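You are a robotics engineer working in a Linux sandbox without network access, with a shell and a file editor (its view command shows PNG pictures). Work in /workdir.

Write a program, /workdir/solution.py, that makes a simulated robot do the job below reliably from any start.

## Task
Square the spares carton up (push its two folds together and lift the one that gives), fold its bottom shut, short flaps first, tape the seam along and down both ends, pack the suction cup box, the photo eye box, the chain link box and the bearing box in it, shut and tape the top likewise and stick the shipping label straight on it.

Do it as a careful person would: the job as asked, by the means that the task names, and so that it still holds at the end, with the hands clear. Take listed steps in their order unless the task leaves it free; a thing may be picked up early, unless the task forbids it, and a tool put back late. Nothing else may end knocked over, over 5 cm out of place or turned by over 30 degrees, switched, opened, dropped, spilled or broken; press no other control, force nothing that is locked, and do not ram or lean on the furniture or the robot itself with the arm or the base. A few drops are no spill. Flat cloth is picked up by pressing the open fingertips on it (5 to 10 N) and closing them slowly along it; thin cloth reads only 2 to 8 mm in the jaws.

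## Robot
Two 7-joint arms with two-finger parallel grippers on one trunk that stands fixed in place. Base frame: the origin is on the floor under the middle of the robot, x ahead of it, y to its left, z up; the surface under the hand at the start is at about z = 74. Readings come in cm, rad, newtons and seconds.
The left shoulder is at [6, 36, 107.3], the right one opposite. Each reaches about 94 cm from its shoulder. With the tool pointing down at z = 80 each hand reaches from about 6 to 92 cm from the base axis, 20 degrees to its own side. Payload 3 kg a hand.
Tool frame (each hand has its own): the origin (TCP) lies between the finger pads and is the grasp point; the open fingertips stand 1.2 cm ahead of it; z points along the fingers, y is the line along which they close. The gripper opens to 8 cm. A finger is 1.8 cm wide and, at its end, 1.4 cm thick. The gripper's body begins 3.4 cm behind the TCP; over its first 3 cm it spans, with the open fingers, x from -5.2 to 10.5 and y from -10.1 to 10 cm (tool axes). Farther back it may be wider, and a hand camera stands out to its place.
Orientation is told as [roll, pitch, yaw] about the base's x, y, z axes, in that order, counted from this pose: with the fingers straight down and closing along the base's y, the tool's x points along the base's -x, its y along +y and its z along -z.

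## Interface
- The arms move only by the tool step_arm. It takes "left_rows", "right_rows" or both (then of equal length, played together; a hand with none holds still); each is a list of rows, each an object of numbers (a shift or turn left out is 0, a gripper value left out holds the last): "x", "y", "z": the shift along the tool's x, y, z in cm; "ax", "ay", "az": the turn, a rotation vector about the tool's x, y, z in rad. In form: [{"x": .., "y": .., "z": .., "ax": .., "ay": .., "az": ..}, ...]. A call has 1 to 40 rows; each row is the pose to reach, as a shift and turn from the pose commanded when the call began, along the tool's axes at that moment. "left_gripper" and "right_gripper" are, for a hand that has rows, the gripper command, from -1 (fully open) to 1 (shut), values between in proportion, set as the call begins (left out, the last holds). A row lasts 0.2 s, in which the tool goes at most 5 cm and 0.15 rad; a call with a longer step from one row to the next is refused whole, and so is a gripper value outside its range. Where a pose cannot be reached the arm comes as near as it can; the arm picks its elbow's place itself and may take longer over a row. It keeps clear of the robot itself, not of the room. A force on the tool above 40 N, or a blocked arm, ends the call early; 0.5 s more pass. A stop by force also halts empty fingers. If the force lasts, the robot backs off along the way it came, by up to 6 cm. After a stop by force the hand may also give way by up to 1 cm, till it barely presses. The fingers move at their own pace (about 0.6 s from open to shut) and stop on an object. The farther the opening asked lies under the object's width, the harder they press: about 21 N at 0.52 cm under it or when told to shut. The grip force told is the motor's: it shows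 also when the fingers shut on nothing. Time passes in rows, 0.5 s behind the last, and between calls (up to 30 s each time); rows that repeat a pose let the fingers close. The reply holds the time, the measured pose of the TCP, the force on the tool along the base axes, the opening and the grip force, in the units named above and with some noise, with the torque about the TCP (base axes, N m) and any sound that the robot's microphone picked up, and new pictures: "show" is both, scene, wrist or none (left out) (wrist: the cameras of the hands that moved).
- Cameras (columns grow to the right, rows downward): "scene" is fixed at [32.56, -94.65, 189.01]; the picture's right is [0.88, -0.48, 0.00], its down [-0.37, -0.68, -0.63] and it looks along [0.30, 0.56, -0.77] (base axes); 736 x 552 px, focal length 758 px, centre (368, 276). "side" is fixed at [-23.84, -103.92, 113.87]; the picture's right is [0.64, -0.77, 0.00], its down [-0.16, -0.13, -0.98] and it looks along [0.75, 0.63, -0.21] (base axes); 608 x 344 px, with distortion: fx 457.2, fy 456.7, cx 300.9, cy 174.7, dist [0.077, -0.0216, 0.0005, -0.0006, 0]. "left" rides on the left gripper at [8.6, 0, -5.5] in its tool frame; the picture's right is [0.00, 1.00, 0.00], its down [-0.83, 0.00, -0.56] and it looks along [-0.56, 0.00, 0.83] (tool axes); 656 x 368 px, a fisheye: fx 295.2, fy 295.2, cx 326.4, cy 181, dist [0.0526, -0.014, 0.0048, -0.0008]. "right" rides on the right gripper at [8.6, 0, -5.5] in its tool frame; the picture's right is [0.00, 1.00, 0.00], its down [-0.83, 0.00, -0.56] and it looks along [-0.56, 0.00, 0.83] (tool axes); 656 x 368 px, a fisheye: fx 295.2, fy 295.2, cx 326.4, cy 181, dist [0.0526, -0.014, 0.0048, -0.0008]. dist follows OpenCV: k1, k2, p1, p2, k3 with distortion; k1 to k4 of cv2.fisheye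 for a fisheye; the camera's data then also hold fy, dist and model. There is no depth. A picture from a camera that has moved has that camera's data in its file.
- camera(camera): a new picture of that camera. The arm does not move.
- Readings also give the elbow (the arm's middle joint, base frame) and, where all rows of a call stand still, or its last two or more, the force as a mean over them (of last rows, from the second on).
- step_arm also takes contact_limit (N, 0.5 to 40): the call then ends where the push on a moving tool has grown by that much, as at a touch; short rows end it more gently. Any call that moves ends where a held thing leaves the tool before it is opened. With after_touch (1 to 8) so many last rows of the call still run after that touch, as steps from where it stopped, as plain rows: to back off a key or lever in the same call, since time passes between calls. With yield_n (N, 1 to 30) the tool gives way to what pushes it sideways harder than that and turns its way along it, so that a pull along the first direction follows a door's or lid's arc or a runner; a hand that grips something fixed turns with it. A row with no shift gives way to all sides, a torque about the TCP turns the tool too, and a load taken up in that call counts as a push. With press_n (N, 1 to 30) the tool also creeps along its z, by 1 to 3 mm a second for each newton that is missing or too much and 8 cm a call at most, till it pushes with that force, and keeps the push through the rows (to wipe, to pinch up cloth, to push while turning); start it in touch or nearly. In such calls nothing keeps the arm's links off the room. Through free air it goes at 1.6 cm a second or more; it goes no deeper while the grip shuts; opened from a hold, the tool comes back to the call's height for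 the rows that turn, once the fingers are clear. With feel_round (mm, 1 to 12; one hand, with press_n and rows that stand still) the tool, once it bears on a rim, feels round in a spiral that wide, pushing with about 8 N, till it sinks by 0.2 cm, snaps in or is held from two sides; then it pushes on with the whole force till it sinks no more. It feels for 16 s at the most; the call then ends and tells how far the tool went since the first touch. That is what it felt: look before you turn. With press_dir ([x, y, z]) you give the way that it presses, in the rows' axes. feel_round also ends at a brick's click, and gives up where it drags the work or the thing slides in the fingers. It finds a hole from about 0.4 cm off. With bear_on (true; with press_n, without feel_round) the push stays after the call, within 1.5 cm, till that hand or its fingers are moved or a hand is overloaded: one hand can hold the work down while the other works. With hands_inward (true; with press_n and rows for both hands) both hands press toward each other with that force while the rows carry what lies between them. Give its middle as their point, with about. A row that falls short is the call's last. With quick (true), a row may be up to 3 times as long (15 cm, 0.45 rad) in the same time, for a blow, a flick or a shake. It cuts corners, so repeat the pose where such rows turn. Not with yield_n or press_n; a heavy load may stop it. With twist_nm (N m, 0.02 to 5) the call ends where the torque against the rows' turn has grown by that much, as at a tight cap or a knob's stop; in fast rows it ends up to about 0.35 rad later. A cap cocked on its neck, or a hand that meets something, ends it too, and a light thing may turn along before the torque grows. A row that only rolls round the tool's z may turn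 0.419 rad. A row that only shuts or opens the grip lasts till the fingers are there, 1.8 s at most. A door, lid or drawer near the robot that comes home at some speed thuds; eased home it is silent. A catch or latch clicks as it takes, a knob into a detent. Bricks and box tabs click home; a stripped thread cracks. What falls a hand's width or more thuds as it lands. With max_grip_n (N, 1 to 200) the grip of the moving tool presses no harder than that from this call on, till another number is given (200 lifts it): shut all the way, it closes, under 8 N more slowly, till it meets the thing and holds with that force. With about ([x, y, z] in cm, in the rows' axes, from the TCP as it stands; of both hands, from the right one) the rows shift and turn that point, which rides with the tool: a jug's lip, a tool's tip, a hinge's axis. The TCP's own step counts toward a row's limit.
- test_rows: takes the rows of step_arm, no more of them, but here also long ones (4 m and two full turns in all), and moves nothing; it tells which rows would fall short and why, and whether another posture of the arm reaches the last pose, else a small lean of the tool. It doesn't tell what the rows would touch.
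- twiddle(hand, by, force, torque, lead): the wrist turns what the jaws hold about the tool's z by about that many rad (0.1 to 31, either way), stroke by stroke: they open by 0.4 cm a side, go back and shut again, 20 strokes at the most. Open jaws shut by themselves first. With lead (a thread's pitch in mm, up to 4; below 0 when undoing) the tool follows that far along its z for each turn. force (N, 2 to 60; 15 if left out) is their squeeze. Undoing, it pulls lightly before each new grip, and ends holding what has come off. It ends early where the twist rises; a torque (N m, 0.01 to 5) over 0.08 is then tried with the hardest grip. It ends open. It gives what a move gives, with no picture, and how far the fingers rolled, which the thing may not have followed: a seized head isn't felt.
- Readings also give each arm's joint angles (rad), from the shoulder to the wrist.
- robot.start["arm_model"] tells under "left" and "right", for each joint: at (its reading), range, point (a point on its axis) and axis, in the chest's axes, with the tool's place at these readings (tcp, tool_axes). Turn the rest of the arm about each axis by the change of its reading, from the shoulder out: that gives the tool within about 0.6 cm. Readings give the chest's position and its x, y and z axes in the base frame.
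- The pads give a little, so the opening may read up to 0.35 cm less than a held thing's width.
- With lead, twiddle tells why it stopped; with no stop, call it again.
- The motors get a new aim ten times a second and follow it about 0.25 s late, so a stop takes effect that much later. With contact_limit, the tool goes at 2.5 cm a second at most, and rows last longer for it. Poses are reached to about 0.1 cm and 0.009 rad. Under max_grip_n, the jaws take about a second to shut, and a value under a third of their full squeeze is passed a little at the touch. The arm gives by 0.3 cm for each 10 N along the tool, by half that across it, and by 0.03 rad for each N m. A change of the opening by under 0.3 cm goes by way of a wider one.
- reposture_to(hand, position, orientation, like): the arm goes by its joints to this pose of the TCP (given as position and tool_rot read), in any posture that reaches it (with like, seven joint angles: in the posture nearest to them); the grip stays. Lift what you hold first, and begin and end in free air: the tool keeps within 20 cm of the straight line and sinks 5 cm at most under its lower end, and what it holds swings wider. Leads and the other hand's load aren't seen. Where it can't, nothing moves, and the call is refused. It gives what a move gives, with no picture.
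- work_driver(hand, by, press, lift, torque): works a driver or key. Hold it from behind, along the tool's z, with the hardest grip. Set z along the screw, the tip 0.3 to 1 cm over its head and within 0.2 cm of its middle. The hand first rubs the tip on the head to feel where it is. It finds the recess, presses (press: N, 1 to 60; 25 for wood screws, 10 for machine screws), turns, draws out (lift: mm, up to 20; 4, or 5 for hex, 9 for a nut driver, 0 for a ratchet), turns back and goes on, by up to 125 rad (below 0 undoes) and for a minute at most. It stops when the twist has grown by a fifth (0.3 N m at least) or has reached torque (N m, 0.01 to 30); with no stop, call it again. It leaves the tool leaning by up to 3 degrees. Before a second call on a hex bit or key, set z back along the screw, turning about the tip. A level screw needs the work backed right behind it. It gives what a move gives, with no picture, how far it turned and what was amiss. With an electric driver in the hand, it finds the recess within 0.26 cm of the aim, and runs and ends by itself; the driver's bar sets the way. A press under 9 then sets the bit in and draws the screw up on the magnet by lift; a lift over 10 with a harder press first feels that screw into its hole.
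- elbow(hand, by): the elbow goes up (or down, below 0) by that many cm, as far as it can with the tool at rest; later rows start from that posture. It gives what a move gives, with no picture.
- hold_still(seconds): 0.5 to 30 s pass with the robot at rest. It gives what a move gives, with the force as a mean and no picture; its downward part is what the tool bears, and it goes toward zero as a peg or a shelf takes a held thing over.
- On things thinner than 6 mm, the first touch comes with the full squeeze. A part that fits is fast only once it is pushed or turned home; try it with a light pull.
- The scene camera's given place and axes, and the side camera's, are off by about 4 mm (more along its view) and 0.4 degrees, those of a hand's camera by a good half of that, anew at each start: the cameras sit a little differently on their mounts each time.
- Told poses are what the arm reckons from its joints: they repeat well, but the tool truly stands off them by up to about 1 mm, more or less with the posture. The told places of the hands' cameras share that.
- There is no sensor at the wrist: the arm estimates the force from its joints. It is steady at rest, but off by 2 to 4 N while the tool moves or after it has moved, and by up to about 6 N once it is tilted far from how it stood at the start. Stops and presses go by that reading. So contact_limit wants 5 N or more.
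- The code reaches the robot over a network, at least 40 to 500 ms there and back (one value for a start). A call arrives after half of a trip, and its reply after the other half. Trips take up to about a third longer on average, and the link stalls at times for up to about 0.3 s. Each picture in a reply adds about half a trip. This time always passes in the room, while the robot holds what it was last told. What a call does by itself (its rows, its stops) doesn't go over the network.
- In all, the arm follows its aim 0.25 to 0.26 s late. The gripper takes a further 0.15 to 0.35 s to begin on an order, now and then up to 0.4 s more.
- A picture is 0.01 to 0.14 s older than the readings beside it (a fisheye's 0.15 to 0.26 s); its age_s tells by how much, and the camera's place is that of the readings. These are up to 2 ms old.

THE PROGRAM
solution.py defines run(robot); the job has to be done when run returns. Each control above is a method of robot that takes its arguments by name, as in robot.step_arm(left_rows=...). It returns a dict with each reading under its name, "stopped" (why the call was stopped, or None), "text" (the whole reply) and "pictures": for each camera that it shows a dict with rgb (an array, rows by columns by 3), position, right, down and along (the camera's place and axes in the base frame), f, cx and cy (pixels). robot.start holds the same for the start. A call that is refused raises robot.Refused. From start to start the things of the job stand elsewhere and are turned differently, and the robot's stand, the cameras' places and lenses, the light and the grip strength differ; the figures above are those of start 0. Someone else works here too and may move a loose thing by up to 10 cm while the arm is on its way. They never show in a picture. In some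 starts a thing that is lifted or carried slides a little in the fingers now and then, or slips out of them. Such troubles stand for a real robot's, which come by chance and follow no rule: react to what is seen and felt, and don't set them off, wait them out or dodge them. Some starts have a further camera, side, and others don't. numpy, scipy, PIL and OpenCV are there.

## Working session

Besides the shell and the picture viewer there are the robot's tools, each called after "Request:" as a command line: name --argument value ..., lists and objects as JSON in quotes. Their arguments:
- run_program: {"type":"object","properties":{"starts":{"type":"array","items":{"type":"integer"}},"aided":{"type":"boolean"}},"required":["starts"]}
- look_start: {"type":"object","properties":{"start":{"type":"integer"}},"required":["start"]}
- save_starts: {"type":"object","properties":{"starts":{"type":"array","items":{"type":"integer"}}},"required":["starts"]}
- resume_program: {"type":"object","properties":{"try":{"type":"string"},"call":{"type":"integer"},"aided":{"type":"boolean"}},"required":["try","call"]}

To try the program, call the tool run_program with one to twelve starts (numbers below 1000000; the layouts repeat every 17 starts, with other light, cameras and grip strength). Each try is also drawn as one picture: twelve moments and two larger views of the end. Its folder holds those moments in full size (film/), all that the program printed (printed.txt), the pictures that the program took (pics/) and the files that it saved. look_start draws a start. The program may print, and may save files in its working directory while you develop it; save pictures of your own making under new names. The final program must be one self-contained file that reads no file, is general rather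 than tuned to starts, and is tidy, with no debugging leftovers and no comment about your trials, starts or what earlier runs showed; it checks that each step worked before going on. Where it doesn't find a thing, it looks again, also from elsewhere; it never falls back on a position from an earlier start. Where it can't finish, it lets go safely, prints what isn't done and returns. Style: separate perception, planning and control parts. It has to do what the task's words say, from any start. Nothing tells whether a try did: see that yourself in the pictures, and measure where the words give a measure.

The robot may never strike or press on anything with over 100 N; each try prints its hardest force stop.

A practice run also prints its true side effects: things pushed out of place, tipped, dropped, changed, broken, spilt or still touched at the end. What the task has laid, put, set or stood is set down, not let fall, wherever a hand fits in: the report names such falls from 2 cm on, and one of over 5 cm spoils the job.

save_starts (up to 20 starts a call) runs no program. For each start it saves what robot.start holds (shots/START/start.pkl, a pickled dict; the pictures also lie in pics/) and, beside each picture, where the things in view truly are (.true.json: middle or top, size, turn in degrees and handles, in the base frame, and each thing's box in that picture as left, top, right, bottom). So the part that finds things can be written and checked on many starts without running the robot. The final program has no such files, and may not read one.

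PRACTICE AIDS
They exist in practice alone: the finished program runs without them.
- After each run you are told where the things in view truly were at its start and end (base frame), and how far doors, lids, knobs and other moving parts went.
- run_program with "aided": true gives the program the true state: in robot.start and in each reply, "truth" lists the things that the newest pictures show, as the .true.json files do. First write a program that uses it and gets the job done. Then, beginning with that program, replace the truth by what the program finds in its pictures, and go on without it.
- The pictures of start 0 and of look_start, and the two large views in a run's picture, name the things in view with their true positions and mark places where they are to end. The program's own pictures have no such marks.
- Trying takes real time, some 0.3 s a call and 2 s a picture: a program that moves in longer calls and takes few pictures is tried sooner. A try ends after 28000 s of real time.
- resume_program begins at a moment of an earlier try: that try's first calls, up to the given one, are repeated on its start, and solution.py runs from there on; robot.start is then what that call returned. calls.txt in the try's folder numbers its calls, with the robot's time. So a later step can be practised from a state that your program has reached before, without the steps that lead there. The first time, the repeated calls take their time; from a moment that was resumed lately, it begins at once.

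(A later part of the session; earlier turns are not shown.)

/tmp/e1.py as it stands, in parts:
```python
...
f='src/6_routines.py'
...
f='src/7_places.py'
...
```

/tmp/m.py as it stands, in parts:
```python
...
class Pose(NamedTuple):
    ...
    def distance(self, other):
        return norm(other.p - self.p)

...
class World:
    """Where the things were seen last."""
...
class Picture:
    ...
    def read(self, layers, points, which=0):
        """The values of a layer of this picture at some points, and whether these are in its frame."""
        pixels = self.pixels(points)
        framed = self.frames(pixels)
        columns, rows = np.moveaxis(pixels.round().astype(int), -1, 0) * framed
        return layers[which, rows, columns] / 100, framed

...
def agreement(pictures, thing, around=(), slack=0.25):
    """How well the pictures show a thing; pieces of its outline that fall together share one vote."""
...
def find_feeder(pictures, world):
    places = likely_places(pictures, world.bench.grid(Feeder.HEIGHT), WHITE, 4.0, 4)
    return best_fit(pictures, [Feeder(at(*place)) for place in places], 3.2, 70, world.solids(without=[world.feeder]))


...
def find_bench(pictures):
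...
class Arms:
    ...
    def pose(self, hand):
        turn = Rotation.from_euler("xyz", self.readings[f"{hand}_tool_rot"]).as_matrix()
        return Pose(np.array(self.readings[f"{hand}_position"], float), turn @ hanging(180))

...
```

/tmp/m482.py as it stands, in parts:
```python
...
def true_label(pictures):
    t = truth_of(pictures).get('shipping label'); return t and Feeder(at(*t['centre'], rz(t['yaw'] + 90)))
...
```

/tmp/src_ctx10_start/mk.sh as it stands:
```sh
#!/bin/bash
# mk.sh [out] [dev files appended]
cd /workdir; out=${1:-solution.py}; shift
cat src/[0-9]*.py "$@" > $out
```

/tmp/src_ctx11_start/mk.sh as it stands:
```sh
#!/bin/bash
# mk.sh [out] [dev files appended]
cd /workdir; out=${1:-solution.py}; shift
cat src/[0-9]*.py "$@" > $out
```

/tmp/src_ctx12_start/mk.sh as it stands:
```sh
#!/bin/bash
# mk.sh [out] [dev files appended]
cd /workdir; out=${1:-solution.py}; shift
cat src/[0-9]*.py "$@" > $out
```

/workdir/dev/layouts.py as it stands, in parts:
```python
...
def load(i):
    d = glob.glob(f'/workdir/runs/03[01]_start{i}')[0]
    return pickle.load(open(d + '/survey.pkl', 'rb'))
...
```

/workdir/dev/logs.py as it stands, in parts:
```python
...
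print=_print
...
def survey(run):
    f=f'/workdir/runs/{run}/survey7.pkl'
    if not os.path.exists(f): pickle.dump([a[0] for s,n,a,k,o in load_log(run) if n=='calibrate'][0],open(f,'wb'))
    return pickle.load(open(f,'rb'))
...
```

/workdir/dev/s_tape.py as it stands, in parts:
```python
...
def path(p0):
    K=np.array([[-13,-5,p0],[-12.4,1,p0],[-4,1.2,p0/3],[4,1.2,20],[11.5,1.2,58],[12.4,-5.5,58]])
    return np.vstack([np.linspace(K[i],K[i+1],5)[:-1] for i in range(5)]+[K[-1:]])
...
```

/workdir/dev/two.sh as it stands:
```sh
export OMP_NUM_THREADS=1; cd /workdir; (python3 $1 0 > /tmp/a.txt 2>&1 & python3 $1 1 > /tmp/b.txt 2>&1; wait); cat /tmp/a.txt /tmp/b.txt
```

```bash
cd /workdir; export OMP_NUM_THREADS=1; cat dev/logs.py | head -40; cat > dev/p_feeder.py <<'EOF'
exec(open('/workdir/dev/logs.py').read())
import glob
R=[os.path.basename(os.path.dirname(f)) for f in sorted(glob.glob('/workdir/runs/05[1256]_*/log.pkl'))]
out=[]
for r in R[int(sys.argv[1])::2]:
    try: P=survey(r)
    except Exception as e: out.append(r+' ERR'); continue
    w=World(find_bench(P)); f=find_feeder(P,w); t=true_label(P)
    out.append(r[9:]+':'+(f'{f.pose.distance(t.pose):.1f}/{agreement(P,f,())[2]:.2f}' if f else 'NONE'))
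print(' '.join(out))
EOF
time bash dev/two.sh dev/p_feeder.py
```

```text
"""loads the current sources and log.pkl files"""
import sys, subprocess, glob, os; sys.path.insert(0,'/workdir/dev')
_f=f'/tmp/m{os.getpid()}.py'; subprocess.run(['/workdir/src/mk.sh',_f,'dev/truth.py','dev/log.py']); exec(compile(open(_f).read(),_f,'exec')); _register()
np.set_printoptions(precision=2,suppress=True,linewidth=170)
def load_log(run): return pickle.load(open(glob.glob(f'/workdir/runs/{run}*')[0]+'/log.pkl','rb'))
def sheet(images,cols,scale=1.0,out='/workdir/pics/m.png',names=None):
    ims=[cv2.resize(i,None,fx=scale,fy=scale,interpolation=cv2.INTER_AREA if scale<1 else cv2.INTER_CUBIC) for i in images]
    for k,i in enumerate(ims): cv2.putText(i,str(names[k] if names else k),(3,14),0,.5,(255,255,0),1)
    ims+= [ims[0]*0]*(-len(ims)%cols)
    cv2.imwrite(out,np.vstack([np.hstack(ims[i:i+cols]) for i in range(0,len(ims),cols)])[...,::-1])
print=_print
def drawn(p,things,scale=2,around=(),half=None):
    im=cv2.resize(p.rgb,None,fx=scale,fy=scale,interpolation=cv2.INTER_CUBIC)
    for t,c in zip(things,[(0,255,0),(255,0,255),(0,255,255),(255,255,0)]*3):
        if t is None: continue
        for s in outline_in([p],t,around):
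            for q in (s.pixels+.5)*scale-.5: cv2.circle(im,tuple((q*16).round().astype(int)),14,c,-1,cv2.LINE_AA,4)
    if half:
        u,v=(p.pixels(next(t for t in things if t).pose.p).clip(0,(655,367))*scale).astype(int); im=np.pad(im,((half,half),(half,half),(0,0)))[v:v+2*half,u:u+2*half]
    return im[::-1,::-1].copy()
SURVEYS=['048_start11','049_start7','049_start14','049_start2','049_start9']+[f'051_start{i}' for i in range(17,29)]
def survey(run):
    f=f'/workdir/runs/{run}/survey7.pkl'
    if not os.path.exists(f): pickle.dump([a[0] for s,n,a,k,o in load_log(run) if n=='calibrate'][0],open(f,'wb'))
    return pickle.load(open(f,'rb'))
def cal(run): return pickle.load(open(f'/workdir/runs/{run}/cal.pkl','rb'))
def recal(P,m):
    for p in P: p.pose=p.told@m[p.hand]
    return P
FULL=SURVEYS[:5]
def calls(run,*names):
    m=cal(run)[0]
    return [(s,n,(recal(a[0],m),*a[1:]),k,o) for s,n,a,k,o in load_log(run) if n in names]
17:0.3/0.94 19:0.2/0.96 21:0.2/0.79 23:0.3/0.97 25:0.3/0.99 27:0.2/0.90 34:0.2/0.98 37:0.2/0.99 39:0.1/0.95 43:0.2/0.94 46:0.1/0.98 056_start36 ERR 056_start39 ERR 056_start42 ERR 056_start48 ERR
18:0.3/0.94 20:0.4/0.99 22:0.3/0.97 24:0.3/0.87 26:0.0/0.97 28:0.2/0.92 35:0.1/0.90 38:0.4/0.95 40:0.4/0.98 45:0.2/0.93 47:0.2/0.99 056_start37 ERR 056_start41 ERR 056_start44 ERR 056_start49 ERR
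real	1m18.495s
user	2m29.275s
sys	0m2.898s
```

```bash
cd /workdir; export OMP_NUM_THREADS=1; sed -i "s/if n=='calibrate'\]/if n.startswith('calibrate')]/" dev/logs.py; sed -i "s/05\[1256\]/056/" dev/p_feeder.py; bash dev/two.sh dev/p_feeder.py; cat dev/mkx.py; timeout 300 python3 dev/dry.py 0 2>&1 | tail -3 | cut -c1-200; python3 dev/mkx.py
```

```text
36:0.1/0.87 39:0.1/0.95 42:0.1/0.98 48:0.2/0.98
37:0.2/0.99 41:0.2/0.99 44:0.1/0.99 49:0.2/0.98
"""mkx.py [--aid] [--run R --step N] [--stop M] [files]: builds a dev solution.py; prints the call to resume from"""
import sys, argparse, pickle, glob, subprocess
p=argparse.ArgumentParser(); p.add_argument('--aid',action='store_true'); p.add_argument('--run'); p.add_argument('--step',type=int); p.add_argument('--stop',type=int,default=99); p.add_argument('files',nargs='*'); a=p.parse_args()
tail=f'\nSTOP = {a.stop}\n'
if a.run:
    d=glob.glob(f'/workdir/runs/{a.run}*')[0]; clock,state=pickle.load(open(d+'/marks.pkl','rb'))[a.step]; tail+=f'RESUME = "{state}"\n'
    print(d.split('/')[-1],[l.strip() for l in open(d+'/calls.txt') if l[0].isdigit() and abs(float(l.split()[1])-clock)<.8])
open('/tmp/tail.py','w').write(tail)
subprocess.run(['/workdir/src/mk.sh','solution.py','dev/truth.py']+['dev/aid.py']*a.aid+['dev/log.py','/tmp/tail.py']+a.files)
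    !! roll:2507 m0.08(rq7) err0.0 dq0.01 apart29.4 links12.6
    !! roll:2507 m0.12(rq7) err0.0 dq0.14 apart9.4 links12.6
DONE clock 1254 calls 781 pics 106 real 66 cpu 66 MB 106
```

Request:
run_program --starts '[36,37,39,41,42,48,50,51]' --aided true

```text
start 36: the program ran to its end; ended at 1962 s after 954 calls; force stops 0; side effects: none; picture: runs/057_start36/film.png
truly, at the start (base frame, cm): spares carton middle [73.5, -22.5, 74.2], turned -78.0 degrees; suction cup box middle [62.0, -3.5, 75.8], turned -5.0 degrees; spares carton inside top [69.1, -23.4, 81.8], turned -78.0 degrees; photo eye box middle [69.1, 6.0, 75.5], turned -162.0 degrees; chain link box middle [78.8, -4.2, 75.3], turned -15.0 degrees; bearing box middle [83.1, 5.0, 75.7], turned -12.0 degrees; shipping label middle [90.8, -9.4, 81.5], turned -88.0 degrees; spares carton back bottom flap middle [67.9, -39.0, 75.1], turned to 0.0 degrees (shut 90.0, open 0.0); spares carton right bottom flap middle [69.0, -42.4, 74.4], turned to -0.0 degrees (shut 90.0, open 0.0); spares carton front bottom flap middle [64.8, -24.4, 74.2], turned to 0.0 degrees (shut 90.0, open 0.0); spares carton left bottom flap middle [64.5, -20.8, 74.8], turned to 0.0 degrees (shut 90.0, open 0.0); spares carton back wall middle [76.6, -37.2, 75.1], turned to 178.0 degrees (shut 90.0, open 0.0); spares carton right wall middle [77.3, -40.6, 74.4], turned to 2.0 degrees (shut 90.0, open 0.0); spares carton left wall middle [72.8, -19.1, 74.8], turned to 2.0 degrees (shut 90.0, open 0.0); spares carton back top flap middle [85.3, -35.3, 75.1], turned to 0.0 degrees (shut 90.0, open 0.0); spares carton right top flap middle [85.6, -38.9, 74.4], turned to -0.0 degrees (shut 90.0, open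 0.0)
truly, at the end (base frame, cm): spares carton middle [72.3, -22.3, 79.4], turned -70.0 degrees; suction cup box middle [68.1, -23.9, 76.2], turned 19.0 degrees; spares carton inside top [65.1, -24.9, 74.9], turned -70.0 degrees; photo eye box middle [67.7, -23.9, 79.5], turned -160.0 degrees; chain link box middle [60.4, -26.6, 75.6], turned 110.0 degrees; bearing box middle [92.2, 1.3, 75.7], turned -13.0 degrees; shipping label middle [90.8, -9.4, 81.5], turned -88.0 degrees; spares carton left top flap middle [61.0, -14.2, 87.8], turned to -4.9 degrees (shut 90.0, open 0.0); spares carton right top flap middle [69.0, -35.8, 87.8], turned to -5.0 degrees (shut 90.0, open 0.0); spares carton back top flap middle [54.3, -28.9, 85.2], turned to -76.6 degrees (shut 90.0, open 0.0); spares carton front top flap middle [72.3, -22.3, 88.3], turned to -1.2 degrees (shut 90.0, open 0.0); spares carton left wall middle [61.2, -14.4, 79.3], turned to 90.0 degrees (shut 90.0, open 0.0); spares carton right wall middle [68.9, -35.4, 79.3], turned to 90.0 degrees (shut 90.0, open 0.0); spares carton back wall middle [57.8, -27.6, 79.2], turned to 90.0 degrees (shut 90.0, open 0.0); spares carton left bottom flap middle [62.5, -18.0, 74.6], turned to 89.7 degrees (shut 90.0, open 0.0); spares carton right bottom flap middle [67.7, -31.8, 74.6], turned to 89.7 degrees (shut 90.0, open 0.0)
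truly, parts that move: spares carton back bottom flap turns from 90 (shut) to 0 (open) degrees: 0 at the start, -9.6 to 90.3 on the way, 89.4 at the end; spares carton right bottom flap turns from 90 (shut) to 0 (open) degrees: -0 at the start, -5.4 to 121.6 on the way, 89.7 at the end; spares carton front bottom flap turns from 90 (shut) to 0 (open) degrees: 0 at the start, -1.4 to 90.3 on the way, 89.6 at the end; spares carton left bottom flap turns from 90 (shut) to 0 (open) degrees: 0 at the start, -4.7 to 121.8 on the way, 89.7 at the end; spares carton back wall turns from 90 (shut) to 0 (open) degrees: 178 at the start, 45 to 178 on the way, 90 at the end; spares carton right wall turns from 90 (shut) to 0 (open) degrees: 2 at the start, 2 to 135 on the way, 90 at the end; spares carton left wall turns from 90 (shut) to 0 (open) degrees: 2 at the start, 2 to 135 on the way, 90 at the end; spares carton back top flap turns from 90 (shut) to 0 (open) degrees: 0 at the start, -136.4 to 1.9 on the way, -76.6 at the end
  [124] TROUBLE s1 the left hand does not hold what it should < shift:2355 take:2343 taking_box:1449 [83.  5. 77.] [ 69. -22. 113.]
  [730] heard thud
  [731] TROUBLE s4 stopped in row 1 (right hand): the held thing left the tool < return_gun:2465 go_to_start:2179 returning_gun:1331 [ 48.  42. 114.] [ 65. -71.  92.]
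  [1949] TROUBLE s9 the bearing box does not get into the carton < pack:2403  [ 55. -15. 110.] [ 64. -40. 110.]
FAILED clock 1962 calls 954 pics 137 real 2460 cpu 409 MB 396

start 37: the program ran to its end; ended at 1759 s after 877 calls; force stops 0; side effects: none; picture: runs/057_start37/film.png
truly, at the start (base frame, cm): spares carton middle [71.6, -32.7, 74.2], turned -95.0 degrees; suction cup box middle [59.7, -3.7, 75.8], turned -122.0 degrees; spares carton inside top [67.2, -32.3, 81.8], turned -95.0 degrees; photo eye box middle [62.1, 14.6, 75.5], turned -163.0 degrees; chain link box middle [70.0, -10.8, 75.3], turned -137.0 degrees; bearing box middle [69.0, -1.0, 75.7], turned -164.0 degrees; shipping label middle [83.6, -5.0, 81.5], turned -96.0 degrees; spares carton back bottom flap middle [61.5, -46.9, 75.1], turned to 0.0 degrees (shut 90.0, open 0.0); spares carton right bottom flap middle [61.6, -50.4, 74.4], turned to -0.0 degrees (shut 90.0, open 0.0); spares carton front bottom flap middle [62.7, -31.9, 74.2], turned to 0.0 degrees (shut 90.0, open 0.0); spares carton back wall middle [70.3, -47.6, 75.1], turned to 178.0 degrees (shut 90.0, open 0.0); spares carton left bottom flap middle [63.4, -28.5, 74.8], turned to 0.0 degrees (shut 90.0, open 0.0); spares carton right wall middle [70.1, -51.1, 74.4], turned to 2.0 degrees (shut 90.0, open 0.0); spares carton left wall middle [71.9, -29.2, 74.8], turned to 2.0 degrees (shut 90.0, open 0.0); spares carton back top flap middle [79.2, -48.4, 75.1], turned to 0.0 degrees (shut 90.0, open 0.0); spares carton right top flap middle [78.5, -51.8, 74.4], turned to -0.0 degrees (shut 90.0, open 0.0)
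truly, at the end (base frame, cm): spares carton middle [70.8, -33.4, 79.2], turned -80.0 degrees; suction cup box middle [66.3, -34.0, 76.1], turned 11.0 degrees; spares carton inside top [63.2, -34.8, 74.8], turned -80.0 degrees; photo eye box middle [66.0, -34.0, 79.4], turned -169.0 degrees; chain link box middle [58.2, -35.8, 75.6], turned -78.0 degrees; bearing box middle [58.5, -35.5, 78.6], turned -167.0 degrees; shipping label middle [66.5, -33.8, 84.5], turned -170.0 degrees; spares carton right top flap middle [64.5, -42.1, 83.9], turned to 89.9 degrees (shut 90.0, open 0.0); spares carton back top flap middle [59.4, -35.6, 84.3], turned to 90.1 degrees (shut 90.0, open 0.0); spares carton right wall middle [65.2, -45.9, 79.2], turned to 89.8 degrees (shut 90.0, open 0.0); spares carton front top flap middle [67.0, -34.1, 84.3], turned to 90.2 degrees (shut 90.0, open 0.0); spares carton back wall middle [55.7, -36.2, 79.2], turned to 90.2 degrees (shut 90.0, open 0.0); spares carton left top flap middle [61.9, -27.6, 83.9], turned to 89.9 degrees (shut 90.0, open 0.0); spares carton right bottom flap middle [64.5, -42.1, 74.5], turned to 89.7 degrees (shut 90.0, open 0.0); spares carton back bottom flap middle [59.4, -35.6, 74.2], turned to 90.0 degrees (shut 90.0, open 0.0); spares carton front bottom flap middle [67.0, -34.1, 74.2], turned to 90.0 degrees (shut 90.0, open 0.0)
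truly, parts that move: spares carton back bottom flap turns from 90 (shut) to 0 (open) degrees: 0 at the start, -10.1 to 90.5 on the way, 90 at the end; spares carton right bottom flap turns from 90 (shut) to 0 (open) degrees: -0 at the start, -5.2 to 126.5 on the way, 89.7 at the end; spares carton front bottom flap turns from 90 (shut) to 0 (open) degrees: 0 at the start, -0.9 to 90.3 on the way, 90 at the end; spares carton back wall turns from 90 (shut) to 0 (open) degrees: 178 at the start, 45 to 178 on the way, 90.2 at the end; spares carton left bottom flap turns from 90 (shut) to 0 (open) degrees: 0 at the start, -4.8 to 121.9 on the way, 89.7 at the end; spares carton right wall turns from 90 (shut) to 0 (open) degrees: 2 at the start, 2 to 135 on the way, 89.8 at the end; spares carton left wall turns from 90 (shut) to 0 (open) degrees: 2 at the start, 2 to 135 on the way, 89.8 at the end; spares carton back top flap turns from 90 (shut) to 0 (open) degrees: 0 at the start, -136.6 to 90.3 on the way, 90.1 at the end
  [163] TROUBLE s1 stopped in row 19 (left hand): the held thing left the tool < shift:2356 carrying_box:1454 [71. 13. 82.] [ 69. -22. 113.]
  [277] find_carton C(64.3,-27.7,-0)L k3 f1,0,-11,0 e0.1/0/11 OFF C(64.2,-27.8,-0)L k2 f0,0,0,-0
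  [1084] TROUBLE s8 stopped in row 3 (left hand): the held thing left the tool < pack:2395 put_in:2413 carrying_box:1454 [79. 18. 81.] [ 54. -56. 110.]
  [1098] find_packed ch None 
  [1244] find_packed be B(-4.8,0.5,0.9,-89) e1.6/2 OFF B(59.8,-10.5,78.6,-30)
  [1725] find_label L(66.4,-33.8,84.5,-80) e0.1/0 ON LID (-0.5,-0.1,0.0,-0)
  [1756] find_label L(66.4,-33.7,84.5,-80) e0.1/0 ON LID (-0.5,-0.1,0.0,-0)
DONE clock 1759 calls 877 pics 114 real 2323 cpu 305 MB 410

start 39: the program ran to its end; ended at 1625 s after 778 calls; force stops 0; side effects: none; picture: runs/057_start39/film.png
truly, at the start (base frame, cm): spares carton middle [68.6, -13.7, 74.2], turned -90.0 degrees; suction cup box middle [64.7, 3.9, 75.8], turned -78.0 degrees; spares carton inside top [64.1, -13.7, 81.8], turned -90.0 degrees; photo eye box middle [65.5, 29.1, 75.5], turned 75.0 degrees; chain link box middle [75.0, 4.5, 75.3], turned 11.0 degrees; bearing box middle [74.2, 21.3, 75.7], turned 172.0 degrees; shipping label middle [87.0, 3.7, 81.5], turned -68.0 degrees; spares carton back bottom flap middle [59.7, -28.7, 75.1], turned to 0.0 degrees (shut 90.0, open 0.0); spares carton right bottom flap middle [60.1, -32.2, 74.4], turned to -0.0 degrees (shut 90.0, open 0.0); spares carton back wall middle [68.6, -28.7, 75.1], turned to 178.0 degrees (shut 90.0, open 0.0); spares carton front bottom flap middle [59.7, -13.7, 74.2], turned to 0.0 degrees (shut 90.0, open 0.0); spares carton right wall middle [68.6, -32.2, 74.4], turned to 2.0 degrees (shut 90.0, open 0.0); spares carton left bottom flap middle [60.0, -10.2, 74.8], turned to 0.0 degrees (shut 90.0, open 0.0); spares carton left wall middle [68.5, -10.2, 74.8], turned to 2.0 degrees (shut 90.0, open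 0.0); spares carton back top flap middle [77.5, -28.6, 75.1], turned to 0.0 degrees (shut 90.0, open 0.0); spares carton right top flap middle [77.1, -32.2, 74.4], turned to -0.0 degrees (shut 90.0, open 0.0)
truly, at the end (base frame, cm): spares carton middle [70.7, -33.7, 79.2], turned -81.0 degrees; suction cup box middle [66.3, -34.4, 76.1], turned 9.0 degrees; spares carton inside top [63.2, -35.0, 74.8], turned -81.0 degrees; photo eye box middle [66.0, -34.4, 79.4], turned -171.0 degrees; chain link box middle [58.0, -35.8, 75.6], turned 99.0 degrees; bearing box middle [58.3, -35.7, 78.6], turned -170.0 degrees; shipping label middle [66.6, -33.9, 84.5], turned -170.0 degrees; spares carton right top flap middle [64.4, -42.2, 83.9], turned to 89.9 degrees (shut 90.0, open 0.0); spares carton back top flap middle [59.3, -35.6, 84.3], turned to 90.1 degrees (shut 90.0, open 0.0); spares carton right wall middle [65.0, -46.0, 79.2], turned to 89.9 degrees (shut 90.0, open 0.0); spares carton front top flap middle [67.0, -34.3, 84.3], turned to 90.2 degrees (shut 90.0, open 0.0); spares carton back wall middle [55.6, -36.2, 79.2], turned to 90.1 degrees (shut 90.0, open 0.0); spares carton left top flap middle [61.9, -27.7, 83.9], turned to 89.9 degrees (shut 90.0, open 0.0); spares carton right bottom flap middle [64.4, -42.2, 74.5], turned to 89.7 degrees (shut 90.0, open 0.0); spares carton back bottom flap middle [59.3, -35.6, 74.2], turned to 90.0 degrees (shut 90.0, open 0.0); spares carton front bottom flap middle [67.0, -34.3, 74.2], turned to 90.0 degrees (shut 90.0, open 0.0)
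truly, parts that move: spares carton back bottom flap turns from 90 (shut) to 0 (open) degrees: 0 at the start, -9.8 to 90.3 on the way, 90 at the end; spares carton right bottom flap turns from 90 (shut) to 0 (open) degrees: -0 at the start, -5.5 to 123.3 on the way, 89.7 at the end; spares carton back wall turns from 90 (shut) to 0 (open) degrees: 178 at the start, 45 to 178 on the way, 90.1 at the end; spares carton front bottom flap turns from 90 (shut) to 0 (open) degrees: 0 at the start, -1.5 to 90.3 on the way, 90 at the end; spares carton right wall turns from 90 (shut) to 0 (open) degrees: 2 at the start, 2 to 135 on the way, 89.9 at the end; spares carton left bottom flap turns from 90 (shut) to 0 (open) degrees: 0 at the start, -4.8 to 121.9 on the way, 89.7 at the end; spares carton left wall turns from 90 (shut) to 0 (open) degrees: 2 at the start, 2 to 135 on the way, 89.9 at the end; spares carton back top flap turns from 90 (shut) to 0 (open) degrees: 0 at the start, -136.2 to 90.3 on the way, 90.1 at the end
  [1588] find_label L(66.8,-33.6,84.5,-80) e0.4/0 ON LID (-0.6,0.1,0.0,1)
  [1620] find_label L(66.8,-33.6,84.5,-80) e0.4/0 ON LID (-0.6,0.1,0.0,1)
DONE clock 1624 calls 778 pics 102 real 2209 cpu 283 MB 391

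start 41: the program ran to its end; ended at 1842 s after 879 calls; force stops 0; side effects: none; picture: runs/057_start41/film.png
truly, at the start (base frame, cm): spares carton middle [72.5, -34.5, 74.2], turned -90.0 degrees; suction cup box middle [75.5, -6.7, 75.8], turned -112.0 degrees; spares carton inside top [68.0, -34.5, 81.8], turned -90.0 degrees; photo eye box middle [80.5, 4.3, 75.5], turned -114.0 degrees; chain link box middle [73.2, -16.8, 75.3], turned -27.0 degrees; bearing box middle [88.1, -19.8, 75.7], turned 85.0 degrees; shipping label middle [86.5, -9.0, 81.5], turned -90.0 degrees; spares carton back bottom flap middle [63.6, -49.5, 75.1], turned to 0.0 degrees (shut 90.0, open 0.0); spares carton right bottom flap middle [64.0, -53.0, 74.4], turned to -0.0 degrees (shut 90.0, open 0.0); spares carton front bottom flap middle [63.6, -34.5, 74.2], turned to 0.0 degrees (shut 90.0, open 0.0); spares carton left bottom flap middle [64.0, -31.0, 74.8], turned to 0.0 degrees (shut 90.0, open 0.0); spares carton back wall middle [72.5, -49.5, 75.1], turned to 178.0 degrees (shut 90.0, open 0.0); spares carton right wall middle [72.5, -53.0, 74.4], turned to 2.0 degrees (shut 90.0, open 0.0); spares carton left wall middle [72.5, -31.0, 74.8], turned to 2.0 degrees (shut 90.0, open 0.0)
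truly, at the end (base frame, cm): spares carton middle [70.7, -33.7, 79.2], turned -80.0 degrees; suction cup box middle [66.2, -34.5, 76.1], turned 9.0 degrees; spares carton inside top [63.2, -35.0, 74.8], turned -80.0 degrees; photo eye box middle [65.8, -34.5, 79.4], turned 9.0 degrees; chain link box middle [57.9, -35.9, 75.6], turned 100.0 degrees; bearing box middle [58.3, -35.8, 78.6], turned -170.0 degrees; shipping label middle [66.6, -33.9, 84.5], turned -169.0 degrees; spares carton right top flap middle [64.4, -42.3, 83.9], turned to 89.9 degrees (shut 90.0, open 0.0); spares carton back top flap middle [59.3, -35.7, 84.3], turned to 90.2 degrees (shut 90.0, open 0.0); spares carton right wall middle [65.1, -46.0, 79.2], turned to 89.9 degrees (shut 90.0, open 0.0); spares carton front top flap middle [66.9, -34.4, 84.3], turned to 90.2 degrees (shut 90.0, open 0.0); spares carton back wall middle [55.6, -36.4, 79.2], turned to 90.1 degrees (shut 90.0, open 0.0); spares carton left top flap middle [61.9, -27.8, 83.9], turned to 89.9 degrees (shut 90.0, open 0.0); spares carton right bottom flap middle [64.4, -42.3, 74.5], turned to 89.7 degrees (shut 90.0, open 0.0); spares carton back bottom flap middle [59.3, -35.7, 74.2], turned to 90.0 degrees (shut 90.0, open 0.0); spares carton front bottom flap middle [66.9, -34.4, 74.2], turned to 90.0 degrees (shut 90.0, open 0.0)
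truly, parts that move: spares carton back bottom flap turns from 90 (shut) to 0 (open) degrees: 0 at the start, -9.6 to 90.3 on the way, 90 at the end; spares carton right bottom flap turns from 90 (shut) to 0 (open) degrees: -0 at the start, -4.8 to 122.7 on the way, 89.7 at the end; spares carton front bottom flap turns from 90 (shut) to 0 (open) degrees: 0 at the start, -1.4 to 90.3 on the way, 90 at the end; spares carton left bottom flap turns from 90 (shut) to 0 (open) degrees: 0 at the start, -4.8 to 121.8 on the way, 89.7 at the end; spares carton back wall turns from 90 (shut) to 0 (open) degrees: 178 at the start, 45 to 178 on the way, 90.1 at the end; spares carton right wall turns from 90 (shut) to 0 (open) degrees: 2 at the start, 2 to 135 on the way, 89.9 at the end; spares carton left wall turns from 90 (shut) to 0 (open) degrees: 2 at the start, 2 to 135 on the way, 89.9 at the end; spares carton right top flap turns from 90 (shut) to 0 (open) degrees: -0 at the start, -5.1 to 120.2 on the way, 89.9 at the end
  [840] REFUSED right [-1.82,0.17,1.57,2.1,-2.42,-0.46,-2.92]>[-1.54,0.16,1.1,2.06,-1.3,-0.26,-2.85] [ 59. -38. 110.]>[ 69. -53. 120.] apart 58/58/58 sink 0
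  [845] REFUSED right [-1.59,0.26,1.2,1.9,-1.95,-0.18,-2.24]>[-1.27,0.29,0.73,1.97,-0.48,0.03,-2.5] [ 69. -53. 120.]>[ 69. -72. 115.] apart 58/58/58 sink 0
  [1807] find_label L(66.6,-34.1,84.5,-79) e0.2/0 ON LID (-0.6,0.2,0.0,1)
  [1839] find_label L(66.6,-34.1,84.5,-80) e0.2/1 ON LID (-0.7,0.2,0.0,0)
DONE clock 1842 calls 879 pics 112 real 2306 cpu 301 MB 393

start 42: the program ran to its end; ended at 2199 s after 1033 calls; force stops 0; side effects: none; picture: runs/057_start42/film.png
truly, at the start (base frame, cm): spares carton middle [72.5, -29.5, 74.2], turned -90.0 degrees; suction cup box middle [63.6, -14.7, 75.8], turned 179.0 degrees; spares carton inside top [68.0, -29.5, 81.8], turned -90.0 degrees; photo eye box middle [59.1, 1.8, 75.5], turned -64.0 degrees; chain link box middle [73.4, -11.4, 75.3], turned 48.0 degrees; bearing box middle [74.5, -2.9, 75.7], turned -14.0 degrees; shipping label middle [86.5, -4.0, 81.5], turned -90.0 degrees; spares carton back bottom flap middle [63.6, -44.5, 75.1], turned to 0.0 degrees (shut 90.0, open 0.0); spares carton right bottom flap middle [64.0, -48.0, 74.4], turned to -0.0 degrees (shut 90.0, open 0.0); spares carton front bottom flap middle [63.6, -29.5, 74.2], turned to 0.0 degrees (shut 90.0, open 0.0); spares carton left bottom flap middle [64.0, -26.0, 74.8], turned to 0.0 degrees (shut 90.0, open 0.0); spares carton back wall middle [72.5, -44.5, 75.1], turned to 178.0 degrees (shut 90.0, open 0.0); label feeder middle [89.1, -4.0, 77.7], turned -90.0 degrees; spares carton right wall middle [72.5, -48.0, 74.4], turned to 2.0 degrees (shut 90.0, open 0.0)
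truly, at the end (base frame, cm): spares carton middle [71.3, -33.6, 79.2], turned -80.0 degrees; suction cup box middle [66.8, -34.4, 76.1], turned -170.0 degrees; spares carton inside top [63.8, -34.9, 74.8], turned -80.0 degrees; photo eye box middle [66.4, -34.5, 79.4], turned 10.0 degrees; chain link box middle [58.6, -35.8, 75.6], turned 100.0 degrees; bearing box middle [58.9, -35.8, 78.6], turned 100.0 degrees; shipping label middle [67.1, -33.9, 84.5], turned -170.0 degrees; spares carton right top flap middle [65.0, -42.2, 83.9], turned to 89.9 degrees (shut 90.0, open 0.0); spares carton back top flap middle [59.9, -35.6, 84.3], turned to 90.1 degrees (shut 90.0, open 0.0); spares carton right wall middle [65.7, -45.9, 79.2], turned to 89.9 degrees (shut 90.0, open 0.0); spares carton front top flap middle [67.6, -34.2, 84.3], turned to 90.2 degrees (shut 90.0, open 0.0); spares carton back wall middle [56.2, -36.2, 79.2], turned to 90.1 degrees (shut 90.0, open 0.0); spares carton left top flap middle [62.5, -27.6, 83.9], turned to 89.9 degrees (shut 90.0, open 0.0); spares carton right bottom flap middle [65.0, -42.2, 74.5], turned to 89.7 degrees (shut 90.0, open 0.0); spares carton back bottom flap middle [59.9, -35.6, 74.2], turned to 90.0 degrees (shut 90.0, open 0.0); red tape gun middle [75.5, -70.6, 76.9], turned 10.0 degrees
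truly, parts that move: spares carton back bottom flap turns from 90 (shut) to 0 (open) degrees: 0 at the start, -9.6 to 90.3 on the way, 90 at the end; spares carton right bottom flap turns from 90 (shut) to 0 (open) degrees: -0 at the start, -5.6 to 122.8 on the way, 89.7 at the end; spares carton front bottom flap turns from 90 (shut) to 0 (open) degrees: 0 at the start, -1.2 to 90.3 on the way, 90 at the end; spares carton left bottom flap turns from 90 (shut) to 0 (open) degrees: 0 at the start, -4.3 to 122.3 on the way, 89.7 at the end; spares carton back wall turns from 90 (shut) to 0 (open) degrees: 178 at the start, 45 to 178 on the way, 90.1 at the end; spares carton right wall turns from 90 (shut) to 0 (open) degrees: 2 at the start, 2 to 135 on the way, 89.9 at the end; spares carton right top flap turns from 90 (shut) to 0 (open) degrees: -0 at the start, -5.3 to 123 on the way, 89.9 at the end; spares carton back top flap turns from 90 (shut) to 0 (open) degrees: 0 at the start, -137.5 to 90.3 on the way, 90.1 at the end
  [1098] TROUBLE s7 stopped in row 13 (left hand): the held thing left the tool < pack:2395 put_in:2413 carrying_box:1454 [75. 11. 79.] [ 54. -56. 110.]
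  [1110] find_packed ph None 
  [1169] TROUBLE s7 stopped in row 14 (left hand): the held thing left the tool < pack:2395 put_in:2413 carrying_box:1454 [74.  9. 92.] [ 54. -56. 110.]
  [1180] find_packed ph None 
  [1238] TROUBLE s7 stopped in row 7 (left hand): the held thing left the tool < pack:2395 put_in:2413 carrying_box:1454 [74.  9. 91.] [ 54. -56. 110.]
  [1249] find_packed ph None 
  [1325] find_box ph B(81.6,25.6,76.2,90) e1.0/0 OFF B(81.9,25.0,75.5,90)
  [1334] TROUBLE s7 the photo eye box has been moved < pack:2395 put_in:2412 take:2342  [80. 26. 90.] [ 54. -56. 110.]
  [1347] find_packed ph None 
  [1532] TROUBLE s9 stopped in row 7 (left hand): the held thing left the tool < pack:2395 put_in:2413 carrying_box:1454 [73. 19. 79.] [ 54. -56. 110.]
  [1544] find_packed be None 
  [2160] find_label L(67.1,-33.9,84.5,-80) e0.1/0 ON LID (-0.6,0.0,0.0,0)
  [2194] find_label L(67.1,-33.9,84.5,-80) e0.0/0 ON LID (-0.5,0.0,0.0,0)
DONE clock 2198 calls 1033 pics 138 real 2602 cpu 330 MB 405

start 48: the program ran to its end; ended at 1853 s after 803 calls; force stops 0; side effects: none; picture: runs/057_start48/film.png
truly, at the start (base frame, cm): spares carton middle [69.1, -33.9, 74.2], turned -76.0 degrees; suction cup box middle [72.3, 6.8, 75.8], turned 14.0 degrees; spares carton inside top [64.8, -35.0, 81.8], turned -76.0 degrees; photo eye box middle [66.6, -3.7, 75.5], turned -66.0 degrees; chain link box middle [65.8, 14.9, 75.3], turned 3.0 degrees; bearing box middle [68.0, -14.0, 75.7], turned -126.0 degrees; shipping label middle [77.9, -5.8, 81.5], turned -94.0 degrees; spares carton left bottom flap middle [60.0, -32.6, 74.8], turned to 0.0 degrees (shut 90.0, open 0.0); spares carton front bottom flap middle [60.5, -36.1, 74.2], turned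 to 0.0 degrees (shut 90.0, open 0.0); spares carton back bottom flap middle [64.2, -50.6, 75.1], turned to 0.0 degrees (shut 90.0, open 0.0); label feeder middle [80.5, -6.0, 77.7], turned -94.0 degrees; spares carton left wall middle [68.2, -30.5, 74.8], turned to 2.0 degrees (shut 90.0, open 0.0); spares carton right bottom flap middle [65.5, -53.9, 74.4], turned to -0.0 degrees (shut 90.0, open 0.0); spares carton back wall middle [72.8, -48.4, 75.1], turned to 178.0 degrees (shut 90.0, open 0.0); spares carton left top flap middle [76.4, -28.4, 74.8], turned to 0.0 degrees (shut 90.0, open 0.0)
truly, at the end (base frame, cm): spares carton middle [70.9, -33.6, 79.2], turned -80.0 degrees; suction cup box middle [66.5, -34.4, 76.1], turned 10.0 degrees; spares carton inside top [63.3, -34.9, 74.8], turned -80.0 degrees; photo eye box middle [65.7, -34.5, 79.4], turned 10.0 degrees; chain link box middle [58.2, -35.9, 75.6], turned 100.0 degrees; bearing box middle [58.4, -35.9, 78.6], turned -80.0 degrees; shipping label middle [66.6, -33.9, 84.5], turned -169.0 degrees; spares carton right top flap middle [64.6, -42.2, 83.9], turned to 89.9 degrees (shut 90.0, open 0.0); spares carton back top flap middle [59.5, -35.6, 84.3], turned to 90.1 degrees (shut 90.0, open 0.0); spares carton right wall middle [65.2, -45.9, 79.2], turned to 89.9 degrees (shut 90.0, open 0.0); spares carton front top flap middle [67.1, -34.2, 84.3], turned to 90.2 degrees (shut 90.0, open 0.0); spares carton back wall middle [55.8, -36.2, 79.2], turned to 90.1 degrees (shut 90.0, open 0.0); spares carton left top flap middle [62.0, -27.6, 83.9], turned to 89.9 degrees (shut 90.0, open 0.0); spares carton right bottom flap middle [64.6, -42.2, 74.5], turned to 89.7 degrees (shut 90.0, open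 0.0); spares carton back bottom flap middle [59.5, -35.6, 74.2], turned to 90.0 degrees (shut 90.0, open 0.0); spares carton front bottom flap middle [67.1, -34.2, 74.2], turned to 90.0 degrees (shut 90.0, open 0.0)
truly, parts that move: spares carton left bottom flap turns from 90 (shut) to 0 (open) degrees: 0 at the start, -4.5 to 123 on the way, 89.7 at the end; spares carton front bottom flap turns from 90 (shut) to 0 (open) degrees: 0 at the start, -1.4 to 90.3 on the way, 90 at the end; spares carton back bottom flap turns from 90 (shut) to 0 (open) degrees: 0 at the start, -10.1 to 90.4 on the way, 90 at the end; spares carton left wall turns from 90 (shut) to 0 (open) degrees: 2 at the start, 2 to 135 on the way, 89.9 at the end; spares carton right bottom flap turns from 90 (shut) to 0 (open) degrees: -0 at the start, -5 to 122.8 on the way, 89.7 at the end; spares carton back wall turns from 90 (shut) to 0 (open) degrees: 178 at the start, 45 to 178 on the way, 90.1 at the end; spares carton left top flap turns from 90 (shut) to 0 (open) degrees: 0 at the start, -4.9 to 118 on the way, 89.9 at the end; spares carton right wall turns from 90 (shut) to 0 (open) degrees: 2 at the start, 2 to 135 on the way, 89.9 at the end
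  [1814] find_label L(66.7,-34.1,84.5,-79) e0.2/0 ON LID (-0.5,-0.0,0.0,0)
  [1848] find_label L(66.7,-34.1,84.5,-79) e0.2/0 ON LID (-0.6,-0.1,0.0,1)
DONE clock 1853 calls 803 pics 104 real 2337 cpu 309 MB 394

start 50: the program ran to its end; ended at 1667 s after 798 calls; force stops 0; side effects: none; picture: runs/057_start50/film.png
truly, at the start (base frame, cm): spares carton middle [70.6, -14.9, 74.2], turned -71.0 degrees; suction cup box middle [63.6, 6.4, 75.8], turned 101.0 degrees; spares carton inside top [66.4, -16.3, 81.8], turned -71.0 degrees; photo eye box middle [74.2, 13.7, 75.5], turned -53.0 degrees; chain link box middle [85.7, 22.3, 75.3], turned 9.0 degrees; bearing box middle [76.6, 32.5, 75.7], turned -7.0 degrees; shipping label middle [89.5, 8.7, 81.5], turned -121.0 degrees; spares carton left bottom flap middle [61.5, -14.3, 74.8], turned to 0.0 degrees (shut 90.0, open 0.0); spares carton front bottom flap middle [62.2, -17.7, 74.2], turned to 0.0 degrees (shut 90.0, open 0.0); spares carton back bottom flap middle [67.0, -31.9, 75.1], turned to 0.0 degrees (shut 90.0, open 0.0); spares carton left wall middle [69.5, -11.6, 74.8], turned to 2.0 degrees (shut 90.0, open 0.0); spares carton right bottom flap middle [68.5, -35.1, 74.4], turned to -0.0 degrees (shut 90.0, open 0.0); spares carton back wall middle [75.4, -29.1, 75.1], turned to 178.0 degrees (shut 90.0, open 0.0); spares carton right wall middle [76.6, -32.4, 74.4], turned to 2.0 degrees (shut 90.0, open 0.0); spares carton left top flap middle [77.5, -8.8, 74.8], turned to 0.0 degrees (shut 90.0, open 0.0); spares carton front top flap middle [79.0, -12.0, 74.2], turned to 0.0 degrees (shut 90.0, open 0.0)
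truly, at the end (base frame, cm): spares carton middle [73.8, -29.6, 79.2], turned -80.0 degrees; suction cup box middle [69.3, -30.4, 76.1], turned -169.0 degrees; spares carton inside top [66.3, -30.9, 74.8], turned -80.0 degrees; photo eye box middle [69.0, -30.4, 79.4], turned 11.0 degrees; chain link box middle [61.1, -31.9, 75.6], turned 99.0 degrees; bearing box middle [61.4, -31.8, 78.6], turned 10.0 degrees; shipping label middle [69.5, -30.0, 84.5], turned -171.0 degrees; spares carton right top flap middle [67.6, -38.2, 83.9], turned to 89.9 degrees (shut 90.0, open 0.0); spares carton back top flap middle [62.5, -31.6, 84.3], turned to 90.1 degrees (shut 90.0, open 0.0); spares carton right wall middle [68.2, -42.0, 79.2], turned to 89.9 degrees (shut 90.0, open 0.0); spares carton back wall middle [58.7, -32.3, 79.2], turned to 90.1 degrees (shut 90.0, open 0.0); spares carton front top flap middle [70.1, -30.3, 84.3], turned to 90.2 degrees (shut 90.0, open 0.0); spares carton right bottom flap middle [67.6, -38.2, 74.5], turned to 89.7 degrees (shut 90.0, open 0.0); spares carton left top flap middle [65.0, -23.7, 83.9], turned to 89.9 degrees (shut 90.0, open 0.0); spares carton back bottom flap middle [62.5, -31.6, 74.2], turned to 90.0 degrees (shut 90.0, open 0.0)
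truly, parts that move: spares carton left bottom flap turns from 90 (shut) to 0 (open) degrees: 0 at the start, -4.6 to 120.3 on the way, 89.7 at the end; spares carton front bottom flap turns from 90 (shut) to 0 (open) degrees: 0 at the start, -1 to 90.3 on the way, 90 at the end; spares carton back bottom flap turns from 90 (shut) to 0 (open) degrees: 0 at the start, -9.8 to 90.3 on the way, 90 at the end; spares carton left wall turns from 90 (shut) to 0 (open) degrees: 2 at the start, 2 to 135 on the way, 89.9 at the end; spares carton right bottom flap turns from 90 (shut) to 0 (open) degrees: -0 at the start, -5.3 to 124.1 on the way, 89.7 at the end; spares carton back wall turns from 90 (shut) to 0 (open) degrees: 178 at the start, 45 to 178 on the way, 90.1 at the end; spares carton right wall turns from 90 (shut) to 0 (open) degrees: 2 at the start, 2 to 135 on the way, 89.9 at the end; spares carton left top flap turns from 90 (shut) to 0 (open) degrees: 0 at the start, -5 to 118.4 on the way, 89.9 at the end
  [682] REFUSED right [-1.16,0.35,1.03,1.98,-2.19,-0.42,-3.31]>[-0.94,0.4,0.68,1.89,-1.29,-0.15,-3.02] [ 65. -32. 110.]>[ 77. -47. 112.] apart 58/58/58 sink 0
  [685] REFUSED right [-0.41,0.36,0.07,1.71,-1.76,-0.32,-2.38]>[-0.8,0.49,0.45,1.78,-0.53,0.17,-2.61] [ 77. -46. 112.]>[ 78. -62. 106.] apart 58/58/58 sink 0
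  [1138] find_packed be B(-5.0,-0.2,0.1,2) e0.8/2 OFF B(63.1,-10.8,78.6,56)
  [1630] find_label L(69.4,-30.1,84.5,-81) e0.2/0 ON LID (-0.5,-0.1,0.0,-0)
  [1662] find_label L(69.4,-30.2,84.5,-81) e0.2/0 ON LID (-0.5,-0.1,0.0,-0)
DONE clock 1666 calls 798 pics 104 real 2231 cpu 290 MB 395

start 51: the program ran to its end; ended at 1694 s after 842 calls; force stops 0; side effects: none; picture: runs/057_start51/film.png
truly, at the start (base frame, cm): spares carton middle [76.4, -23.7, 74.2], turned -109.0 degrees; suction cup box middle [75.5, -4.4, 75.8], turned -122.0 degrees; spares carton inside top [72.2, -22.2, 81.8], turned -109.0 degrees; photo eye box middle [72.8, 9.1, 75.5], turned 73.0 degrees; chain link box middle [63.3, 9.3, 75.3], turned 4.0 degrees; bearing box middle [83.1, 18.2, 75.7], turned -81.0 degrees; shipping label middle [89.0, 1.3, 81.5], turned -103.0 degrees; spares carton back bottom flap middle [63.1, -35.0, 75.1], turned to 0.0 degrees (shut 90.0, open 0.0); spares carton right bottom flap middle [62.4, -38.4, 74.4], turned to -0.0 degrees (shut 90.0, open 0.0); spares carton front bottom flap middle [68.0, -20.8, 74.2], turned to 0.0 degrees (shut 90.0, open 0.0); spares carton back wall middle [71.5, -37.9, 75.1], turned to 178.0 degrees (shut 90.0, open 0.0); spares carton left bottom flap middle [69.5, -17.6, 74.8], turned to 0.0 degrees (shut 90.0, open 0.0); spares carton right wall middle [70.4, -41.2, 74.4], turned to 2.0 degrees (shut 90.0, open 0.0); spares carton left wall middle [77.5, -20.4, 74.8], turned to 2.0 degrees (shut 90.0, open 0.0); label feeder middle [91.6, 0.7, 77.7], turned -103.0 degrees; spares carton back top flap middle [79.9, -40.7, 75.1], turned to 0.0 degrees (shut 90.0, open 0.0)
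truly, at the end (base frame, cm): spares carton middle [68.0, -25.7, 79.2], turned -80.0 degrees; suction cup box middle [63.6, -26.5, 76.1], turned 9.0 degrees; spares carton inside top [60.4, -27.0, 74.8], turned -80.0 degrees; photo eye box middle [63.3, -26.6, 79.4], turned -170.0 degrees; chain link box middle [55.3, -27.8, 75.6], turned 100.0 degrees; bearing box middle [55.6, -27.7, 78.6], turned 10.0 degrees; shipping label middle [63.7, -26.7, 84.5], turned 10.0 degrees; spares carton right top flap middle [61.7, -34.2, 83.9], turned to 89.9 degrees (shut 90.0, open 0.0); spares carton right wall middle [62.3, -38.0, 79.2], turned to 89.9 degrees (shut 90.0, open 0.0); spares carton back top flap middle [56.6, -27.7, 84.3], turned to 90.1 degrees (shut 90.0, open 0.0); spares carton front top flap middle [64.2, -26.3, 84.3], turned to 90.2 degrees (shut 90.0, open 0.0); spares carton back wall middle [52.8, -28.3, 79.2], turned to 90.1 degrees (shut 90.0, open 0.0); spares carton right bottom flap middle [61.7, -34.2, 74.5], turned to 89.7 degrees (shut 90.0, open 0.0); red tape gun middle [80.8, -65.2, 76.9], turned 33.0 degrees; spares carton left top flap middle [59.1, -19.7, 83.9], turned to 89.9 degrees (shut 90.0, open 0.0)
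truly, parts that move: spares carton back bottom flap turns from 90 (shut) to 0 (open) degrees: 0 at the start, -9.9 to 90.3 on the way, 90 at the end; spares carton right bottom flap turns from 90 (shut) to 0 (open) degrees: -0 at the start, -5 to 122.8 on the way, 89.7 at the end; spares carton front bottom flap turns from 90 (shut) to 0 (open) degrees: 0 at the start, -1.5 to 90.3 on the way, 90 at the end; spares carton back wall turns from 90 (shut) to 0 (open) degrees: 178 at the start, 45 to 178 on the way, 90.1 at the end; spares carton left bottom flap turns from 90 (shut) to 0 (open) degrees: 0 at the start, -4.5 to 120.1 on the way, 89.7 at the end; spares carton right wall turns from 90 (shut) to 0 (open) degrees: 2 at the start, 2 to 135 on the way, 89.9 at the end; spares carton left wall turns from 90 (shut) to 0 (open) degrees: 2 at the start, 2 to 135 on the way, 89.9 at the end; spares carton back top flap turns from 90 (shut) to 0 (open) degrees: 0 at the start, -137.1 to 90.3 on the way, 90.1 at the end
  [164] TROUBLE s1 the right hand does not hold what it should < shift:2355 take:2343 taking_box:1449 [ 48.  42. 114.] [75. -5. 77.]
  [737] REFUSED right [-1.37,0.35,1.16,2.04,-2.21,-0.44,-3.35]>[-1.09,0.38,0.73,1.92,-1.29,-0.16,-3.08] [ 63. -36. 110.]>[ 75. -53. 113.] apart 58/58/58 sink 0
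  [1663] find_label L(63.6,-27.0,84.5,-81) e0.4/1 ON LID (0.2,-0.1,0.0,-0)
  [1690] find_label L(63.6,-27.0,84.5,-80) e0.4/0 ON LID (0.2,-0.1,0.0,0)
DONE clock 1694 calls 842 pics 108 real 2250 cpu 296 MB 396
```

```bash
cd /workdir; grep -n "be \|TROUBLE\|^[0-9]" runs/057_start36/lines.txt | head -30 | cut -c1-160; ls runs/057_start36/film | head -20; cat shots/2/pics/*scene*.true.json 2>/dev/null | python3 -c "
import json,sys
d=json.load(sys.stdin)
for t in (d if isinstance(d,list) else d.get('things',d)): 
    if 'carton' not in str(t)[:60]: print(str(t)[:220])"
```

```text
1:0 finding the things [1]
4:1 clearing room for the carton [45]
7:  [114] find_box be B(83.1,4.9,75.7,-13) e0.1/1
8:  [124] TROUBLE s1 the left hand does not hold what it should < shift:2355 take:2343 taking_box:1449 [83.  5. 77.] [ 69. -22. 113.]
9:  [132] find_box be B(92.2,1.1,75.7,77) e0.2/0
16:2 squaring the carton up [242]
23:3 folding the bottom [392]
30:4 taping the bottom [546]
39:  [731] TROUBLE s4 stopped in row 1 (right hand): the held thing left the tool < return_gun:2465 go_to_start:2179 returning_gun:1331 [ 48.  42. 114.] [ 65. -
45:5 turning the carton over [828]
52:6 packing the suction cup box [994]
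58:7 packing the photo eye box [1057]
64:8 packing the chain link box [1116]
70:9 packing the bearing box [1183]
101:  [1949] TROUBLE s9 the bearing box does not get into the carton < pack:2403  [ 55. -15. 110.] [ 64. -40. 110.]
00_0s.png
01_45s.png
02_112s.png
03_187s.png
04_300s.png
05_479s.png
06_658s.png
07_899s.png
08_1122s.png
09_1384s.png
10_1621s.png
11_1962s.png
{'name': 'suction cup box', 'centre': [62.0, -3.5, 75.8], 'size': [8.5, 4.8, 3.6], 'yaw': -5.0, 'tilt': 0, 'foot_top_z': [74.0, 77.6], 'box': [325, 413, 358, 466]}
{'name': 'photo eye box', 'centre': [69.1, 6.0, 75.5], 'size': [9.0, 4.4, 3.0], 'yaw': -162.0, 'tilt': 0, 'foot_top_z': [74.0, 77.0], 'box': [245, 447, 315, 498]}
{'name': 'chain link box', 'centre': [78.8, -4.2, 75.3], 'size': [7.0, 4.5, 2.6], 'yaw': -15.0, 'tilt': 0, 'foot_top_z': [74.0, 76.6], 'box': [249, 360, 299, 413]}
{'name': 'bearing box', 'centre': [83.1, 5.0, 75.7], 'size': [5.2, 5.0, 3.4], 'yaw': -12.0, 'tilt': 0, 'foot_top_z': [74.0, 77.4], 'box': [189, 390, 239, 442]}
{'name': 'shipping label', 'centre': [90.8, -9.4, 81.5], 'size': [7.6, 11.4, 0.0], 'yaw': -88.0, 'tilt': 0, 'foot_top_z': [81.4, 81.6], 'box': [190, 276, 274, 340]}
```

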